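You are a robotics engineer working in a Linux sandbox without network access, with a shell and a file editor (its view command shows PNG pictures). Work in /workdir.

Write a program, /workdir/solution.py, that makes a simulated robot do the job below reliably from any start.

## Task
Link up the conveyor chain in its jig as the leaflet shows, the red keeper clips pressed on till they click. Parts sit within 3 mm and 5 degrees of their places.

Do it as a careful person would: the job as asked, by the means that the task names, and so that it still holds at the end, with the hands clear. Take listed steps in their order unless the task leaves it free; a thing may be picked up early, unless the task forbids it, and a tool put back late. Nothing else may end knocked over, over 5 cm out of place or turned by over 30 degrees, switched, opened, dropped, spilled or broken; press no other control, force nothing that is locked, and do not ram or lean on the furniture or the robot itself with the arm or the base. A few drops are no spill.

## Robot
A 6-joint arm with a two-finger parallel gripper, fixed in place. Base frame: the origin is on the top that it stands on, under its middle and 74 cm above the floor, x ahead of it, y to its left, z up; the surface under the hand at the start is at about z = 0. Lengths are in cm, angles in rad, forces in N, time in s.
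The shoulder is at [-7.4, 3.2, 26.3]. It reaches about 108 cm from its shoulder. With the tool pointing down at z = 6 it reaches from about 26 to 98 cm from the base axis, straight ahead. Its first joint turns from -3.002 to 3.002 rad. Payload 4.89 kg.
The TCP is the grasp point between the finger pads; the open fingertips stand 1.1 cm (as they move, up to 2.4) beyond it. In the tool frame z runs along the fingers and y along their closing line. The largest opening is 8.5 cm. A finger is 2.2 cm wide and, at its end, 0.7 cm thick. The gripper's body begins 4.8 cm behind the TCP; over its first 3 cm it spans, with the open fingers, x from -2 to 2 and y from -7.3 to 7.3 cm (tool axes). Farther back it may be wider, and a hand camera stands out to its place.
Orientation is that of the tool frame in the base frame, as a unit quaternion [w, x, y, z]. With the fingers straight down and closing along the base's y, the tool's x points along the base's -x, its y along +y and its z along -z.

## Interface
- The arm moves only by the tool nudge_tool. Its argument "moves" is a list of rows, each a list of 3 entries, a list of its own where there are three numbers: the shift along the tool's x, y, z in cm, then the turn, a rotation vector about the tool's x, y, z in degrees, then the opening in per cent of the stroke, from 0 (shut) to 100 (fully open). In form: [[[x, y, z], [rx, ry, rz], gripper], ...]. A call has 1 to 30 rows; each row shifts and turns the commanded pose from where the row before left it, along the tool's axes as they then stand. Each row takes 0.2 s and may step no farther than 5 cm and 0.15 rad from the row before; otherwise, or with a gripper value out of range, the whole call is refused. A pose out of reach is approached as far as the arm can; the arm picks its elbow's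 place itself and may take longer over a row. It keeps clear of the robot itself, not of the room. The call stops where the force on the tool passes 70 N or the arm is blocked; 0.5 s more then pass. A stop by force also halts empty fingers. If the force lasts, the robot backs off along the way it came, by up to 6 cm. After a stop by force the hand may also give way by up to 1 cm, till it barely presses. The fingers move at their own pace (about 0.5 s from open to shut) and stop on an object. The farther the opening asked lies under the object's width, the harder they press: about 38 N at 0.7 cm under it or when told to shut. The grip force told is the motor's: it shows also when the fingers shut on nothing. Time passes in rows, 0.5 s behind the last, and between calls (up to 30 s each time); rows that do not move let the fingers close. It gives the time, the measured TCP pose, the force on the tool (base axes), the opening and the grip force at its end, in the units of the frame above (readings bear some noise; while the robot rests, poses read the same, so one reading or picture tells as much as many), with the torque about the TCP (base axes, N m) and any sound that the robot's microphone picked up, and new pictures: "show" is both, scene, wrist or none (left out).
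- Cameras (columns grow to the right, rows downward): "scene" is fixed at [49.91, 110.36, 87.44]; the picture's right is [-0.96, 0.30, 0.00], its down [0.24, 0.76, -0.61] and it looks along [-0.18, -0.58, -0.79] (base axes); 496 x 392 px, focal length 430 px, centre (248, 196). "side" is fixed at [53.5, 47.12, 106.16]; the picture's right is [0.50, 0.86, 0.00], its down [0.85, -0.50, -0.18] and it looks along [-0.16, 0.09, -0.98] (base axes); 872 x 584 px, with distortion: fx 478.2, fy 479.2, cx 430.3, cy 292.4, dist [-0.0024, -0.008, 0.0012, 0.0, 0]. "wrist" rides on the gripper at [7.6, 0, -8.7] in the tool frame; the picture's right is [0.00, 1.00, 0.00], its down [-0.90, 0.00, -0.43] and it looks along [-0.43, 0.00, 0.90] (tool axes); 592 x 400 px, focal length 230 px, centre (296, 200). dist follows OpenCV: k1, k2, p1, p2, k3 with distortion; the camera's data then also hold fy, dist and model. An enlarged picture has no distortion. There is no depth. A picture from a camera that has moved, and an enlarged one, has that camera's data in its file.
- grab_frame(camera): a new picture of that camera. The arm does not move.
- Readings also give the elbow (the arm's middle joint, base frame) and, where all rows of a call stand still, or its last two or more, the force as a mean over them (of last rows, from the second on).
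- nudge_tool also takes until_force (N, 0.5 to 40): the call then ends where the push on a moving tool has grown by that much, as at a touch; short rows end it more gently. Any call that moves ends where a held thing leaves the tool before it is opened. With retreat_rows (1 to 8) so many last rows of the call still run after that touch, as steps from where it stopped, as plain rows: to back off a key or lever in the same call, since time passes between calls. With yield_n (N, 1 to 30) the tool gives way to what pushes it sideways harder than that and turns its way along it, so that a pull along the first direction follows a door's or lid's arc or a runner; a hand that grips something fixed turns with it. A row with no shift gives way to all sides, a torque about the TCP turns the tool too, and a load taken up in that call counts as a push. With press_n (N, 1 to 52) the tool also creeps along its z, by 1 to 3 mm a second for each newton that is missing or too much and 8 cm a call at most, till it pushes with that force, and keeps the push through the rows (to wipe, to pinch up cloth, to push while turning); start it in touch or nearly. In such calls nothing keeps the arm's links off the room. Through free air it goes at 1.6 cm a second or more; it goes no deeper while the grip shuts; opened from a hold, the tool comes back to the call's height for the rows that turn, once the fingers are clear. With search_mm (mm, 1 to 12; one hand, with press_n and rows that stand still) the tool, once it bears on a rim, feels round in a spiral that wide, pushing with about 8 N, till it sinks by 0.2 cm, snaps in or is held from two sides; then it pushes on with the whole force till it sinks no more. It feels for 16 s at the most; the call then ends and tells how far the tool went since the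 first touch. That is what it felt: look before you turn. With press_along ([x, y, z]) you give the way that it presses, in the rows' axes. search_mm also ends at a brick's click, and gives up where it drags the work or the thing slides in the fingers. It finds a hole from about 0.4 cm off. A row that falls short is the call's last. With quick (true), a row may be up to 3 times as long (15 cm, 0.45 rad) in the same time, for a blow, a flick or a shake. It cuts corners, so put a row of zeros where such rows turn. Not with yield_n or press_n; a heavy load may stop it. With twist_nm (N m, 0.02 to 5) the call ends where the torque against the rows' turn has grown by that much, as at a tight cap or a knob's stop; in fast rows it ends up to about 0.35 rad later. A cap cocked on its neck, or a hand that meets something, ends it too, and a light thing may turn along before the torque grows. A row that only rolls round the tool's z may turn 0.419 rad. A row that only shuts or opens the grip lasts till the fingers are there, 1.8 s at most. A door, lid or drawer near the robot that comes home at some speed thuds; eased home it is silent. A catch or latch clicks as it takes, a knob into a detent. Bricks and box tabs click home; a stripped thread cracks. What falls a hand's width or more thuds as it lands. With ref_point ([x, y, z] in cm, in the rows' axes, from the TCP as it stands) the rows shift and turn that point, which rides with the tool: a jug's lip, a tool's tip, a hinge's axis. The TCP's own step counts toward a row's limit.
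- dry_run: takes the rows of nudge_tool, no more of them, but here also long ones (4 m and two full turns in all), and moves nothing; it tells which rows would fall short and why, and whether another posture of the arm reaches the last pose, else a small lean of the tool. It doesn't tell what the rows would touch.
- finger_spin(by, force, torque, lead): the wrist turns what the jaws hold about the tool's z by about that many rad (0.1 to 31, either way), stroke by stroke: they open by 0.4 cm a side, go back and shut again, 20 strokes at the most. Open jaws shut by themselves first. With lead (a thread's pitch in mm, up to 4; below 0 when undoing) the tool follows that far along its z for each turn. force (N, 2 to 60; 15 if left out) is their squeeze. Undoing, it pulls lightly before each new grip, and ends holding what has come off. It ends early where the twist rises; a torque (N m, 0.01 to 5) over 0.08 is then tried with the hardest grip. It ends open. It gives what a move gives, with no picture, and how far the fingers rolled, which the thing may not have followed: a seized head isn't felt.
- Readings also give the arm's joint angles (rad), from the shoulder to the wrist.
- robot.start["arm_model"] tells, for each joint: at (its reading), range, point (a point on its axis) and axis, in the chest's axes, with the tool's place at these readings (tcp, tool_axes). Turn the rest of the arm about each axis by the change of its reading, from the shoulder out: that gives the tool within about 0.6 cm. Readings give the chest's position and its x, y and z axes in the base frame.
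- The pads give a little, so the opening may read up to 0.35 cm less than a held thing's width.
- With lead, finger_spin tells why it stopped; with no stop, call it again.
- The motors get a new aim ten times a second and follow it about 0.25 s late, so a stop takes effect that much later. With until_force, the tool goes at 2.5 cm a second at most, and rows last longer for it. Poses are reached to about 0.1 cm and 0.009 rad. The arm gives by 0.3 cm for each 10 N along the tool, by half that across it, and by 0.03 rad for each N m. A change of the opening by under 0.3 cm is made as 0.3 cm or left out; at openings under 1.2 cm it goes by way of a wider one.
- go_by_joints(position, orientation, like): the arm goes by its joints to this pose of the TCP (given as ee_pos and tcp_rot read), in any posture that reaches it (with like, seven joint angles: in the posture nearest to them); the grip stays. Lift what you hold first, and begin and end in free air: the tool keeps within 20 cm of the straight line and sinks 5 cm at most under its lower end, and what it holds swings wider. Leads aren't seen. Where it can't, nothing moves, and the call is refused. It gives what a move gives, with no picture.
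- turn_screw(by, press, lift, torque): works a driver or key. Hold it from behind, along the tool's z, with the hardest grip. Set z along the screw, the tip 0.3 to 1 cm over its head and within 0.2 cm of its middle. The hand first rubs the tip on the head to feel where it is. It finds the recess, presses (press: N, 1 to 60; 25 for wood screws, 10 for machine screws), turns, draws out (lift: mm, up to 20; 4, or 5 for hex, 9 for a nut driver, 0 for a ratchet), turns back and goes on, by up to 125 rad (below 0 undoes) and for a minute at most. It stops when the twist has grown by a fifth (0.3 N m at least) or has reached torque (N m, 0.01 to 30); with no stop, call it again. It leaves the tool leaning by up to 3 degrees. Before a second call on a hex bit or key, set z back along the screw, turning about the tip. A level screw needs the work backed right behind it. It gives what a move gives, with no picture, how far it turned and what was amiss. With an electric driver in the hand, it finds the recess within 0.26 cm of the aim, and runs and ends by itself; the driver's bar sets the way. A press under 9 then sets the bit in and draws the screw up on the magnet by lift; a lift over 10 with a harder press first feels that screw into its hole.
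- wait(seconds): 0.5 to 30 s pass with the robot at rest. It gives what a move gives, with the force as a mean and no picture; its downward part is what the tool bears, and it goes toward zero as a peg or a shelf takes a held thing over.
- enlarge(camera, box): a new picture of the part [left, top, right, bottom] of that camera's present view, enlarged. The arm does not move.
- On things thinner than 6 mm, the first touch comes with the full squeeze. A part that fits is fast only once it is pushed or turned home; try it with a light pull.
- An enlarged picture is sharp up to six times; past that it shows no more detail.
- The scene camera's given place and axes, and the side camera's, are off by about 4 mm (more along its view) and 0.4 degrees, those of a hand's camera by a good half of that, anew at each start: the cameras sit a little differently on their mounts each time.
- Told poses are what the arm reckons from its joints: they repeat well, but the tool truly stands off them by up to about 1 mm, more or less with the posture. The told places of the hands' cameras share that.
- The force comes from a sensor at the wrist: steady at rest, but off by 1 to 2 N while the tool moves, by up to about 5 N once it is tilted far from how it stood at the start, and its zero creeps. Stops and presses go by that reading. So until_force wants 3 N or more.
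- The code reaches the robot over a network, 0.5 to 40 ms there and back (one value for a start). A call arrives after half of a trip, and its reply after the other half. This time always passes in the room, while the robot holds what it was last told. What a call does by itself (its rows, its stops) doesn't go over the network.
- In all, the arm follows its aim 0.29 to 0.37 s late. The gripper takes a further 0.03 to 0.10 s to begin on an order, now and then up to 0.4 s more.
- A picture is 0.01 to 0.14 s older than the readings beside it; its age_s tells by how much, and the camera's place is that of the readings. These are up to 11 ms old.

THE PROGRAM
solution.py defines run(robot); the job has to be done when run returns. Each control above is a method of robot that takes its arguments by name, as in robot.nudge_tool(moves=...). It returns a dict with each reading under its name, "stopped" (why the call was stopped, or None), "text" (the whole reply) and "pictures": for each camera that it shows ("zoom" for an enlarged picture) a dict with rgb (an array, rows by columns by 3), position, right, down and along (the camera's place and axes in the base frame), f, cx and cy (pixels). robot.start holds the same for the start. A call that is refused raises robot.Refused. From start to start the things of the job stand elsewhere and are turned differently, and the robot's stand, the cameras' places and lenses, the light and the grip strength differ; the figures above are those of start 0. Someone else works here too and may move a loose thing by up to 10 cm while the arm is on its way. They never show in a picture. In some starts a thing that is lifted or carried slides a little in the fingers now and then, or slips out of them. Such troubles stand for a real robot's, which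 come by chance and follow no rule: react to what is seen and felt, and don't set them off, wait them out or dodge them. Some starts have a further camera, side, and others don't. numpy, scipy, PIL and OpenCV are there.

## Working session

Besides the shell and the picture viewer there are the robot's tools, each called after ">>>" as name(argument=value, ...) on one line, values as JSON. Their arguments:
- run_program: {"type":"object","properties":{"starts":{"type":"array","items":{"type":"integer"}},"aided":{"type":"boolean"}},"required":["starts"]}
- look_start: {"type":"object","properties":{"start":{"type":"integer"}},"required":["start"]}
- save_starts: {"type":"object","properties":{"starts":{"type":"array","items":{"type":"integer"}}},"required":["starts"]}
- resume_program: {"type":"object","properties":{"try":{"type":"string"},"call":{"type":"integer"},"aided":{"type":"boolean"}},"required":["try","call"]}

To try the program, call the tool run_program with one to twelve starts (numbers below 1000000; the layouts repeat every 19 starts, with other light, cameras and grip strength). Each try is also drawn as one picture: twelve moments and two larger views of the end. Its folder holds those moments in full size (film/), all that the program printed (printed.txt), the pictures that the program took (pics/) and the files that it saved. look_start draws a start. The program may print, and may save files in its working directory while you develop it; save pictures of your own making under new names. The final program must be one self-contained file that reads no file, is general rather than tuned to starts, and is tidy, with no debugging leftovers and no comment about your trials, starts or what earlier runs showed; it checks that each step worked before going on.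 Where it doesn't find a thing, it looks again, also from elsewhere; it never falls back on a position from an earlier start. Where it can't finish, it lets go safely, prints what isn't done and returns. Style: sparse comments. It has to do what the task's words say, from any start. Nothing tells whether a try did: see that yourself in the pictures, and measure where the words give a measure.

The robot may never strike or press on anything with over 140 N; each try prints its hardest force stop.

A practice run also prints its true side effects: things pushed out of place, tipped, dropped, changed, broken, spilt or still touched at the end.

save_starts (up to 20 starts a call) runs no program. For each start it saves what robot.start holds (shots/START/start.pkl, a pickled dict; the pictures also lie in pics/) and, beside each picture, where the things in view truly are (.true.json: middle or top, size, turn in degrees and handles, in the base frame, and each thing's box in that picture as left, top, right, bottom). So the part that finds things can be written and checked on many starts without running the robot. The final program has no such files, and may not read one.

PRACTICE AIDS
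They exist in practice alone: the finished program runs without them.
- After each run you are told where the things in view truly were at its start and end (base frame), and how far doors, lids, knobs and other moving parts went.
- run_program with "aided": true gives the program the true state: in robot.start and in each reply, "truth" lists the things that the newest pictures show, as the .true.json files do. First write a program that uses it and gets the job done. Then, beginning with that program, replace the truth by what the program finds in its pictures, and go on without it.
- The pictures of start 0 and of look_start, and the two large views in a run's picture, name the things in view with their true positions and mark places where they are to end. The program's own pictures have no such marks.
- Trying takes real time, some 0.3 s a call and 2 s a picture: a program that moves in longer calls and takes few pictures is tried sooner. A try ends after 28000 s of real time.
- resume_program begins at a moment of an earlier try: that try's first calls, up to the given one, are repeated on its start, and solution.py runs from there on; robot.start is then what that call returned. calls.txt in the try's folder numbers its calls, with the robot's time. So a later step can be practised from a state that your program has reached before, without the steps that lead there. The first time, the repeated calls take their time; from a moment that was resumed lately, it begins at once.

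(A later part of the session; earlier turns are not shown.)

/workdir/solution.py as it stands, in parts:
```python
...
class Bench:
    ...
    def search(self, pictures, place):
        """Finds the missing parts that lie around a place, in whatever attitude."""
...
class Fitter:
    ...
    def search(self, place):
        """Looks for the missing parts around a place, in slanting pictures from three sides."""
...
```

```bash
cd /workdir && grep -v '#DBG' src/e_stray.py; grep -v '#DBG' src/f_arm.py; grep -v '#DBG' src/g_bench.py
```

```text
# ---------------------------------------------------------------- parts that have fallen

def equals(kind, T):
    """The poses in which a part looks the same."""
    pivot = pose(0, 0, kind.shape.middle[2])
    turns = [[0, 0, 0]] + [[0, np.pi, 0]] * kind.reversible + [[0, 0, np.pi]] * kind.symmetric
    turns += [[np.pi, 0, 0]] * (kind.reversible and kind.symmetric)
    return [T @ pivot @ turned(turn) @ inv(pivot) for turn in turns]


def apart(kind, A, B):
    """How far the part's points lie apart in two poses."""
    points = kind.shape.middle + np.diag([3.0, 2.0, 2.0])
    return min(norm(apply(A, points) - apply(T, points)).max() for T in equals(kind, B))


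def distinct(kind, scored, spacing, count):
    """The best of the (score, pose) that differ by the spacing."""
    poses = []
    for _, T in sorted(scored, key=lambda s: -s[0]):
        if len(poses) < count and all(apart(kind, T, other) > spacing for other in poses):
            poses.append(T)
    return poses


def unexplained(picture, things, colour, place):
    """The picture with only those edges that lie by the colour and belong to none of the (shape, pose)."""
    scale = picture.scale(place)
    picture = picture.behind([s for shape, T in things for s in moved(shape.solids, T)])
    known = np.zeros(picture.rgb.shape[:2] + (2,), np.float32)
    for shape, T in things:
        _, uv, normals = picture.edges_of(shape, T)
        column, row = uv.round().astype(int).T
        known[row, column] = normals
    distance, nearest = ndimage.distance_transform_edt(~known.any(2), return_indices=True)
    nx, ny = np.moveaxis(known[tuple(nearest)], -1, 0)
    xx, xy, yy = np.moveaxis(picture.tensor(1.2), -1, 0)
    explained = (distance < 0.2 * scale) & (xx * nx * nx + 2 * xy * nx * ny + yy * ny * ny > 0.8 * (xx + yy))
    patch = ndimage.binary_opening(coloured(picture, colour if colour in ("red", "yellow") else "grey"))
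    near = ndimage.distance_transform_edt(~patch) < 0.25 * scale
    picture.fields = {}
    picture.wanted = (near & ~explained).astype(np.float32)[..., None]
    return picture


@lru_cache(2)
def silhouettes(shape, cell, reach, count=260, spins=48):
    """For all attitudes of the shape before a camera: the poses, and the edge directions cell by cell."""
    z = 1 - (2 * np.arange(count) + 1) / count
    around = np.exp(2.39996j * np.arange(count)) * np.sqrt(1 - z * z)
    spin = np.exp(2j * np.pi * np.arange(spins) / spins)[:, None]
    poses, templates = [], []
    for toward in np.c_[around.real, around.imag, z]:
        R = turning(toward, -UP) @ pose(*-shape.middle)
        points, tangents = shape.view(shape.middle + 23 * toward)
        points, tangents = apply(R, points), tangents @ R[:3, :3].T @ (1, 1j, 0)
        keep = abs(tangents) > 0.3
        places = spin * (points @ (1, 1j, 0) / (1 + points[:, 2] / 23))[keep] / cell
        rows, columns = np.clip(np.round([places.imag, places.real]).astype(int) + reach, 0, 2 * reach)
        template = np.zeros((spins, 2 * reach + 1, 2 * reach + 1), np.complex64)
        template[np.arange(spins)[:, None], rows, columns] = -(spin * np.exp(1j * np.angle(tangents[keep]))) ** 2
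        templates.append(sparse.csr_matrix(template.view(np.float32).reshape(spins, -1)))
        poses += [pose(yaw=a) @ R for a in np.angle(spin[:, 0])]
    return np.array(poses), sparse.vstack(templates).tocsr()


def attitudes(picture, kind, place):
    """Scored poses within 4 cm of the place that one picture favours; their distance stays open."""
    cell, reach, stray = 0.25, 18, 17
    frame = turning(picture.T[:3, 2], place - picture.eye) @ picture.T
    frame[:3, 3] = place
    line = np.arange(-reach - stray, reach + stray + 1) * cell
    grid = apply(frame, np.stack(np.meshgrid(line, line, [0.0]), -1)[:, :, 0])
    field = sample(direction_field(picture, 0.6 * cell * picture.scale(place)), picture.project(grid))
    if norm(field).sum() < 30:
        return []
    windows = np.lib.stride_tricks.sliding_window_view(field, (2 * stray + 1,) * 2, (0, 1))
    poses, templates = silhouettes(kind.shape, cell, reach)
    x, _, z = -poses[:, 2, :3].T
    some = ((z > -0.1) | (not kind.reversible)) & ((x > -0.1) | (not kind.symmetric))
    poses, templates = poses[some], templates[some]
    scores = templates @ windows.reshape(-1, (2 * stray + 1) ** 2)
    rows, columns = np.array(np.divmod(scores.argmax(1), 2 * stray + 1)) - stray
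    scores = scores.max(1) - 0.1 * np.ravel(templates.power(2).sum(1))
    return [(scores[i], frame @ pose(columns[i] * cell, rows[i] * cell) @ poses[i])
            for i in np.argsort(-scores)[:60]]


def joint_support(pictures, shape, T):
    """The share of the shape's visible edges that the pictures show, and their length in all."""
    shares, lengths = np.array([support(picture, shape, T) for picture in pictures]).T
    return shares @ lengths / max(lengths.sum(), 1), lengths.sum()


def find_stray(pictures, kind, place, solids):
    """The evidence for a part of the kind around the place, lying anyhow among the solids, and its pose."""
    shape, rough = kind.shape, []
    for picture in pictures:
        scored = [s for shift in disc(9.5, 6.5) for s in attitudes(picture, kind, place + shift)]
        for T in distinct(kind, scored, 1.0, 20):
            ray = apply(T, shape.middle) - picture.eye
            shifts = np.outer(np.arange(-5, 3.5, 0.2), ray / norm(ray))
            scores = sum(scan(p, shape, [T], shifts, 0.3)[0] * support(p, shape, T)[1] for p in pictures)
            scores *= gaps(apply(T, shape.points[::6]) + shifts[:, None], solids).min(1) > -0.7
            rough.append((scores.max(), pose(*shifts[scores.argmax()]) @ T))
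    best = (0.0, None)
    for T in distinct(kind, rough, 0.7, 12):
        for slack in 0.3, 0.12:
            T = refine(pictures, shape, T, [1, 1, 1, 0.3, 0.3, 0.3], slack)
        share, length = joint_support(pictures, shape, T)
        if share > 0.33 and -0.45 < gaps(apply(T, shape.points[::3]), solids).min() < 0.8:
            best = max(best, ((share - 0.2) * length / len(pictures), min(equals(kind, T), key=tilt_of)),
                       key=lambda b: b[0])
    return best


# ---------------------------------------------------------------- the arm
# The hand's frame is the tool's turned upright: z from the fingertips toward the wrist,
# y along the closing line, the camera on its -x side.

FLIP = np.diag([-1.0, 1.0, -1.0, 1.0])
STROKE = 8.55


def tip_depth(width):
    """How far the fingertips stand beyond the TCP."""
    return np.interp(width, [0, 1.3, 2.3, 3.43, 4.73, 6.0, 6.8, 7.72, 8.52],
                     [2.39, 2.44, 2.43, 2.34, 2.17, 1.91, 1.7, 1.39, 1.11])


def hand_hulls(width):
    """The corners of the hand's convex pieces."""
    y, z = width / 2, -tip_depth(width)
    hulls = []
    for side in -1, 1:
        for profile, half in (
                ([(y, z), (y + 0.66, z), (y, z + 3.8), (y + 0.66, z + 3.8)], 1.1),
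                ([(y + 0.6, z + 0.6), (y + 1.35, z + 0.6), (y + 0.6, z + 3.8), (y + 1.4, z + 3.8)], 0.8),
                ([(y, z + 3.8), (y + 1.4, z + 3.3), (y + 3.1, z + 4), (y + 3.2, z + 5),
                  (7, 7.5), (6.8, 10), (0.7, 8)], 1.9)):
            hulls.append([(x, side * a, b) for a, b in profile for x in (-half, half)])
    for xs, half, zs in (((-2, 2), 3.8, (4.8, 8)), ((-3.8, 3.8), 3.8, (7, 19)),
                         ((3.8, 5.5), 1.8, (8.5, 14.5)), ((-10, -6.2), 1.5, (7.8, 12))):
        hulls.append([(x, side * half, b) for x in xs for side in (-1, 1) for b in zs])
    return [np.array(h, float) for h in hulls]


def hand_solids(width):
    """What may stand in the hand camera's view."""
    return [hull_solid(corners) for corners in hand_hulls(width)[:-1]]


@lru_cache(200)
def hand_points(width, spacing):
    """Points on the hand: this far apart on the fingers, three times as far on its body."""
    points = []
    for corners in hand_hulls(width):
        step = spacing * (1 if corners[:, 2].min() < 1 else 3)
        lines = np.vstack([np.linspace(a, b, int(norm(b - a) / step) + 2)
                           for i, a in enumerate(corners) for b in corners[:i]])
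        points += [corners, lines[np.unique(np.round(lines / step), axis=0, return_index=True)[1]]]
    return np.vstack(points)


def line(A, B, step=3.5):
    """Poses after A up to B, close enough together for one row each."""
    twist, shift = rotvec_of(B @ inv(A)), B[:3, 3] - A[:3, 3]
    n = max(1, int(np.ceil(max(norm(shift) / step, norm(twist) / 0.13))))
    return [stepped(A, np.r_[shift, twist] * i / n) for i in range(1, n + 1)]


def leaning(x, y, z, yaw, pitch=0.0):
    return pose(x, y, z, yaw) @ turned([0, pitch, 0])


class Stuck(Exception):
    """Something went wrong that another attempt may mend."""


class Arm:
    def __init__(self, robot):
        self.robot = robot
        self.now = robot.start
        self.axis = np.array(robot.start["arm_model"]["point"][0]) + robot.start["chest position"]
        self.aim = self.hand
        self.opening = self.width
        self.heard = ""
        self.trail = [self.aim]
        self.correction, self.gains = np.eye(4), 1.0
        self.mount = inv(self.hand) @ Picture(robot.start["pictures"]["wrist"]).told
        self.lens = Picture(robot.start["pictures"]["wrist"])

    @property
    def hand(self):
        w, x, y, z = self.now["tcp_rot"]
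        return turned(Rotation.from_quat([x, y, z, w]).as_rotvec(), self.now["ee_pos"]) @ FLIP

    @property
    def width(self):
        return self.now["width"]

    def bearing(self, point):
        return np.arctan2(point[1] - self.axis[1], point[0] - self.axis[0])

    def posture(self, H):
        """For hand poses: the margin of reach, the last joint's angle, points in the wrist and in the elbow."""
        up = H[..., :3, 2]
        wrist = H[..., :3, 3] + 24.2 * up
        d = wrist - self.axis
        first = np.arctan2(d[..., 1], d[..., 0]) - np.arcsin(13.35 / np.maximum(norm(d[..., :2]), 13.4))
        left = np.stack([-np.sin(first), np.cos(first), 0 * first], -1)
        ahead = np.cross(left, up)
        ahead /= norm(ahead)[..., None]
        bend = wrist - 10 * ahead
        reach = bend - 13.35 * left - self.axis
        span = norm(reach)[..., None]
        along = np.minimum((42.5 ** 2 - 39.2 ** 2 + span ** 2) / (2 * span), 42.5)
        elbow = self.axis + (along * reach + np.sqrt(42.5 ** 2 - along ** 2) * np.cross(reach, left)) / span
        x = H[..., :3, 0]
        roll = -np.arctan2((x * np.cross(up, ahead)).sum(-1), (x * ahead).sum(-1))
        # The forearm meets the stand's post where the first joint passes -1.87.
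        margin = np.min([span[..., 0] - 16, 80.6 - span[..., 0], norm(d[..., :2]) - 22, 10 * (first + 1.87)], 0)
        return (margin, roll, np.stack([wrist - 4 * up, wrist, bend, bend - 7 * left, bend - 12 * left], -2),
                np.stack([(elbow + self.axis + reach) / 2, elbow - left, elbow + 17 * left], -2))

    def swing(self, stations):
        """Poses through the stations, going round the base and never past the last joint's stop."""
        values = []
        for H in stations:
            d = H[:3, 3] - self.axis
            angles = Rotation.from_matrix(H[:3, :3]).as_euler("ZYX")
            bearing = self.bearing(H[:3, 3])
            near = bearing - 0.3 - self.posture(H)[1]
            values.append(np.r_[norm(d[:2]), bearing, H[2, 3], near + wrap(angles[0] - near), angles[1:]])
        poses = []
        for a, b in zip(values, values[1:]):
            d = abs(b - a)
            length = norm(d[:3] * (1, max(a[0], b[0]), 1))
            n = int(np.ceil(max(length / 3.5, d[3:].sum() / 0.135, 1)))
            for r, bearing, z, *angles in np.linspace(a, b, n + 1)[np.r_[1:n + 1, n]]:
                place = self.axis[0] + r * np.cos(bearing), self.axis[1] + r * np.sin(bearing), z
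                poses.append(turned(Rotation.from_euler("ZYX", angles).as_rotvec(), place))
        return poses

    def rows(self, poses):
        rows, before = [], self.aim @ FLIP
        for H in poses:
            step = inv(before) @ H @ FLIP
            rows.append([step[:3, 3].tolist(), np.degrees(rotvec_of(step)).tolist(),
                         float(np.clip(100 * self.opening / STROKE, 0, 100))])
            before = H @ FLIP
        return rows

    def reaches(self, poses):
        some = np.unique(np.linspace(0, len(poses) - 1, 30).round().astype(int))
        return "fall short" not in self.robot.dry_run(moves=self.rows([poses[i] for i in some]))["text"]

    def follow(self, poses, touching=False, **options):
        """Runs one row for each pose. Returns why it stopped early, or None."""
        for i in range(0, len(poses), 30):
            part = poses[i:i + 30]
            begin = self.aim
            self.now = self.robot.nudge_tool(moves=self.rows(part), **options)
            stopped = self.now["stopped"] or ("out of reach" if "out of reach" in self.now["text"] else None)
            self.heard += str(self.now.get("heard", ""))
            reached = np.argmin([norm(H[:3, 3] - self.hand[:3, 3]) for H in part])
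            self.trail = (self.trail + list(part[:reached + 1]))[-4:]
            if stopped and "row's line" in stopped:
                path = np.array([begin] + list(part))
                fine = np.linspace(path[:-1], path[1:], 30).reshape(-1, 4, 4)
                self.aim = turned(rotvec_of(min(path, key=lambda H: norm(H[:3, 3] - self.hand[:3, 3]))),
                                  min(fine[:, :3, 3], key=lambda p: norm(p - self.hand[:3, 3])))
            elif stopped or "press_n" in options:
                self.aim = self.hand
            else:
                self.aim = part[-1].copy()
                if not touching:
                    self.settle()
            if stopped:
                return stopped
        return None

    def settle(self):
        """In free air the measured pose tells where the commanded one lies."""
        error = self.hand[:3, 3] - self.aim[:3, 3]
        twist = rotvec_of(self.hand @ inv(self.aim))
        self.aim = stepped(self.aim, np.r_[(1.0 if norm(error) > 0.1 else 0.7) * error,
                                           (1.0 if norm(twist) > 0.02 else 0.3) * twist])

    def run(self, poses):
        if stopped := self.follow(poses):
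            raise Stuck(stopped)

    def move(self, H, step=3.5):
        self.run(line(self.aim, H, step) + [H])

    def line_up(self, H, tolerance=0.035):
        """Comes down to a pose in free air in short steps, each of which mends the last one's error."""
        for dz in 0.3, 0.15, 0, 0.15, 0:
            self.move(raised(H, dz), 0.8)
            if dz < 0.2 and norm(self.hand[:2, 3] - H[:2, 3]) < tolerance:
                break

    def feel(self, H, force, step=0.15):
        """Moves toward H till the push grows by the force. Returns whether it did."""
        stopped = self.follow(line(self.aim, H, step), touching=True, until_force=force)
        if stopped and "as much as was asked" not in stopped:
            raise Stuck(stopped)
        return bool(stopped)

    def set_opening(self, width):
        self.opening = min(width, STROKE)
        return self.follow([self.aim] * 3, touching=True)

    def look(self, points=None, zoom=1.0):
        """A picture from the hand camera; with points, enlarged to just hold them."""
        size = self.lens.size
        corner, span = np.zeros(2), size.astype(float)
        if points is not None:
            uv = self.lens.pixels(apply(inv(self.hand @ self.mount @ self.correction), points))
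            low, high = np.clip(uv.min(0), 0, size), np.clip(uv.max(0), 0, size)
            span = size * np.clip(((high - low) / size).max() / zoom, 1 / 6, 1)
            corner = np.clip((low + high - span) / 2, 0, size - span)
        reply = self.robot.enlarge(camera="wrist", box=np.r_[corner, corner + span].tolist())
        picture = Picture(reply["pictures"]["zoom"], self.correction, moved(hand_solids(self.width), self.hand))
        picture.rgb = picture.rgb * self.gains
        return picture


# ---------------------------------------------------------------- what stands where

class Bench:
    def __init__(self, jig, leaflet):
        self.jig, self.leaflet = jig, leaflet
        self.loose, self.done, self.oddities = [], [], []

    def seat(self, step):
        return self.jig @ pose(step.pitches * PITCH, 0, step.seat)

    @property
    def fitted(self):
        return [Part(step.kind, self.seat(step)) for step in self.done]

    def backdrop(self):
        return moved([LEAFLET_SOLID], self.leaflet) + moved([WALL], self.jig)

    def fixtures(self):
        return self.backdrop() + STAND_SOLIDS

    def clutter(self, near, without=None):
        """The solids of the top, the jig, the rack and the parts around a point."""
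        solids = moved([np.array([[0, 0, 1.0, 0]])] + JIG.solids + RACK.solids, self.jig)
        for part in self.loose + self.fitted:
            if norm(part.centre - near) < 18 and not (without and norm(part.centre - without.centre) < 0.3):
                solids += part.solids
        return solids

    def assembly(self, near):
        """The jig with the parts fitted around a point, as one shape in the jig's frame."""
        shape = Shape()
        shape.add(JIG, np.eye(4))
        for part in self.fitted:
            if norm(part.centre[:2] - near[:2]) < 12:
                shape.add(part.kind.shape, inv(self.jig) @ part.T)
        return shape

    def parts_in(self, picture, reach):
        """The loose parts that a picture shows."""
        covers = {"red": [], "yellow": [], "grey": moved(JIG.solids + [prism(RACK_OUTLINE, 0, 1.2)], self.jig)
                  + [faces - (0, 0, 0, 1.0) for faces in self.fixtures()]}
        found = []
        for colour, points in patches(picture, self.jig, covers, reach):
            kinds = [kind for kind in filter(self.wanted, KINDS)
                     if kind.colour in (("steel", "black") if colour == "grey" else (colour,))]
            while len(points) > 55:
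                place = np.r_[points.mean(0)[:2], self.jig[2, 3]]
                radius = max(1.5, norm(points[:, :2] - place[:2]).max() - 2.5)
                part, _ = identify(picture, kinds, pose(*place), radius)
                covered = part and hidden(points, picture.eye, part.solids, -0.6)
                if not part or covered.sum() < 40:
                    self.oddities.append((kinds, place))
                    break
                found.append(part)
                points = points[~covered]
        for x in RACK_SLOTS:
            slot = self.jig @ pose(x, 13, 1.2)
            if picture.inside(picture.project(slot[:3, 3]), 10) and norm(slot[:2, 3] - picture.eye[:2]) < reach:
                found += self.plate_on_rails(picture, slot)
        return found

    def plate_on_rails(self, picture, slot):
        """A plate lies level on its two rails, or tipped over one of them if its middle is beyond it."""
        part, weight = identify(picture, PLATES, slot, 2.5)
        off = apply(inv(slot), part.centre)[0] if part else 0.0
        if part and abs(off) < 0.7:
            return [part]
        fits = [(part, weight * (abs(off) < RAIL_EDGE + 0.1))]
        for side in [np.sign(off)] if part else [-1, 1]:
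            edge = slot @ turned([0, side * np.radians(13.5), 0], (side * RAIL_EDGE, 0, 0))
            part, weight = identify(picture, PLATES, edge, 2.0)
            if part and side * apply(inv(edge), part.centre)[0] > -0.25:
                fits.append((part, weight))
        return [part for part, _ in [max(fits, key=lambda fit: fit[1] * bool(fit[0]))] if part]

    def wanted(self, kind):
        return any(step.kind is kind and step not in self.done for step in STEPS)

    def missing(self, kind):
        return (sum(step.kind is kind for step in STEPS)
                > sum(part.kind is kind for part in self.loose + self.fitted))

    def update(self, picture, reach):
        """Takes in what a picture shows. Returns the parts seen in it."""
        strays = [part for part in self.loose if part.stray]
        picture = picture.behind(self.fixtures() + [s for part in self.fitted + strays for s in part.solids])
        found = [part for part in self.parts_in(picture, reach) if gaps(part.centre, self.fixtures()) > 0.3]
        self.loose = [part for part in self.loose
                      if self.wanted(part.kind) and (part.stray or not wrong_colour(picture, part))]
        for part in found:
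            if not any(old.stray and norm(old.centre[:2] - part.centre[:2]) < 2.2
                       or old.detail > 1.2 * part.detail and norm(old.centre[:2] - part.centre[:2]) < 1.5
                       for old in self.loose):
                self.loose = [old for old in self.loose if norm(old.centre[:2] - part.centre[:2]) > 2.2] + [part]
        return found

    def suspects(self, kind):
        """Where patches of the kind's colour were seen that fit no part, the most often seen first."""
        places = [place for kinds, place in self.oddities if kind in kinds
                  and all(abs(apply(inv(self.jig), place)[:2]) < (52, 36))
                  and all(norm(place[:2] - part.centre[:2]) > 3 for part in self.loose)]
        ranked = sorted(places, key=lambda place: -sum(norm(place - other) < 5 for other in places))
        return [place for i, place in enumerate(ranked) if all(norm(place - other) > 5 for other in ranked[:i])]

    def forget(self, part):
        self.loose = [old for old in self.loose if old.kind is not part.kind or norm(old.centre - part.centre) > 1.5]

    def recheck(self, pictures, parts):
        """Corrects those of the parts that the pictures show well, and forgets those that have gone."""
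        for part in parts:
            shape, others = part.kind.shape, self.clutter(part.centre, part)[1:]
            views = [p.behind(others) for p in pictures if share_in_view(p, shape, part.T) > 0.8]
            if views:
                self.forget(part)
                T = refine(views, shape, part.T, [0.5, 0.5, 0, 0, 0, 0.1], 0.3)
                if joint_support(views, shape, T)[0] > 0.42 and not part.stray:
                    self.loose.append(Part(part.kind, T, part.detail))

    def search(self, pictures, place):
        """Finds the missing parts that lie around a place, in whatever attitude."""
        pictures = [picture.behind(self.fixtures()) for picture in pictures]
        self.recheck(pictures, self.loose)
        while kinds := list(filter(self.missing, KINDS)):
            things = [(JIG, self.jig), (RACK, self.jig)] + [(p.kind.shape, p.T) for p in self.loose + self.fitted]
            fits = [(kind, *find_stray([unexplained(p, things, kind.colour, place) for p in pictures],
                                       kind, place, self.clutter(place))) for kind in kinds]
            kind, weight, T = max(fits, key=lambda fit: fit[1])
            if weight < 4.5:
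                return
            _, y, z = apply(inv(self.jig), T[:3, 3])
            level = 1.2 if kind in PLATES and 11 < y < 16.5 else 0.0
            if tilt_of(T) < 0.08 and abs(z - level) < 0.2:
                self.loose.append(Part(kind, pose(*T[:2, 3], self.jig[2, 3] + level, yaw_of(T))))
            else:
                self.loose.append(Part(kind, T, stray=True))

    def way_free(self, part):
        """The shortest level shift after which a part can be lifted straight out."""
        clutter = self.clutter(part.centre, part)
        for shift in sorted(disc(3.5, 0.5), key=norm) if part.stray else []:
            if part.passes([*np.linspace(0.1 * UP, 0.1 * UP + shift, 7),
                            *shift + np.outer(np.arange(1, 14), 0.3 * UP)], clutter):
                return shift
        return np.zeros(3)

    def uncovered(self):
        """The steps done whose parts nothing holds down yet."""
        return [step for step in self.done if step.kind is not CLIP and not any(
            abs(other.pitches - step.pitches) <= 1 and other.seat > step.seat for other in self.done)]

    def seated(self, picture, step):
        """Whether the picture shows the step's part in its seat."""
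        shape, seat = step.kind.shape, self.seat(step)
        others = [s for part in self.fitted if norm(part.T[:3, 3] - seat[:3, 3]) > 0.1 for s in part.solids]
        picture = picture.behind(others + moved(JIG.solids, self.jig) * (step.seat >= JIG_TOP))
        T = refine([picture], shape, seat, [0.3, 0.3, 0.3, 0.05, 0.05, 0.05], 0.2)
        off = inv(seat) @ T
        return support(picture, shape, T)[0] > 0.45 and norm(off[:3, 3]) < 0.28 and norm(rotvec_of(off)) < 0.07
```

```bash
cd /workdir && python - <<'EOF'
import ast,re,collections
s=open('solution.py').read()
t=ast.parse(s)
words=collections.Counter(re.findall(r'[A-Za-z_]\w*',s))
defs=[n.name for n in ast.walk(t) if isinstance(n,(ast.FunctionDef,ast.ClassDef))]
tops=[x.id for n in t.body if isinstance(n,ast.Assign) for tg in n.targets for x in ast.walk(tg) if isinstance(x,ast.Name)]
imps=[a.asname or a.name for n in t.body if isinstance(n,(ast.Import,ast.ImportFrom)) for a in n.names]
print('unused',[d for d in defs+tops+imps if words[d]<2])
for f in ast.walk(t):
    if isinstance(f,ast.FunctionDef):
        st={n.id for n in ast.walk(f) if isinstance(n,ast.Name) and isinstance(n.ctx,ast.Store)}|{a.arg for a in f.args.args}
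        ld={n.id for n in ast.walk(f) if isinstance(n,ast.Name) and isinstance(n.ctx,ast.Load)}
        u=st-ld-{'_','self'}
        if u: print(f.name,u)
print('long',[(i+1,len(l)) for i,l in enumerate(s.splitlines()) if len(l)>120])
print([l for l in s.splitlines() if re.search(r'dbg|DBG|open\(|pickle|truth|TODO|start \d|trial|run \d',l)])
print([l.strip() for l in s.splitlines() if '#' in l and '-----' not in l])
EOF
md5sum solution.py
```

```text
unused []
long []
[]
["# A grip: the hand's place and turn on the part, the width between the pads, the height of the", '# fingertips over the underside, and its cost. Parts are only fitted in grips that cost under 1.', '# face: y and z of a plain spot on top of the part.', '# symmetric: the same after half a turn; reversible: the same upside down.', "# The leaflet's steps 2 to 6: part, place along the chain in pitches, height of its underside,", '# and the height of the pins or the rim that it has to pass.', '# From straight above, a pin looks like a hole.', "# The hand's frame is the tool's turned upright: z from the fingertips toward the wrist,", '# y along the closing line, the camera on its -x side.', "# The forearm meets the stand's post where the first joint passes -1.87.", "# G is the part's pose in the hand. A direct grasp is one in which the part can be fitted.", '# ---- getting about', '# ---- learning the bench', '# The open fingers may stand astride its top.', '# ---- picking up', '# A thin plate is only caught with the fingertips down on what it lies on.', '# The fingertips reach farther as they close.', '# ---- fitting', '# ---- the whole job', '# The fall lies a few rows back.']
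6101f0f28787c562a2239b376d0e15a6  solution.py
```

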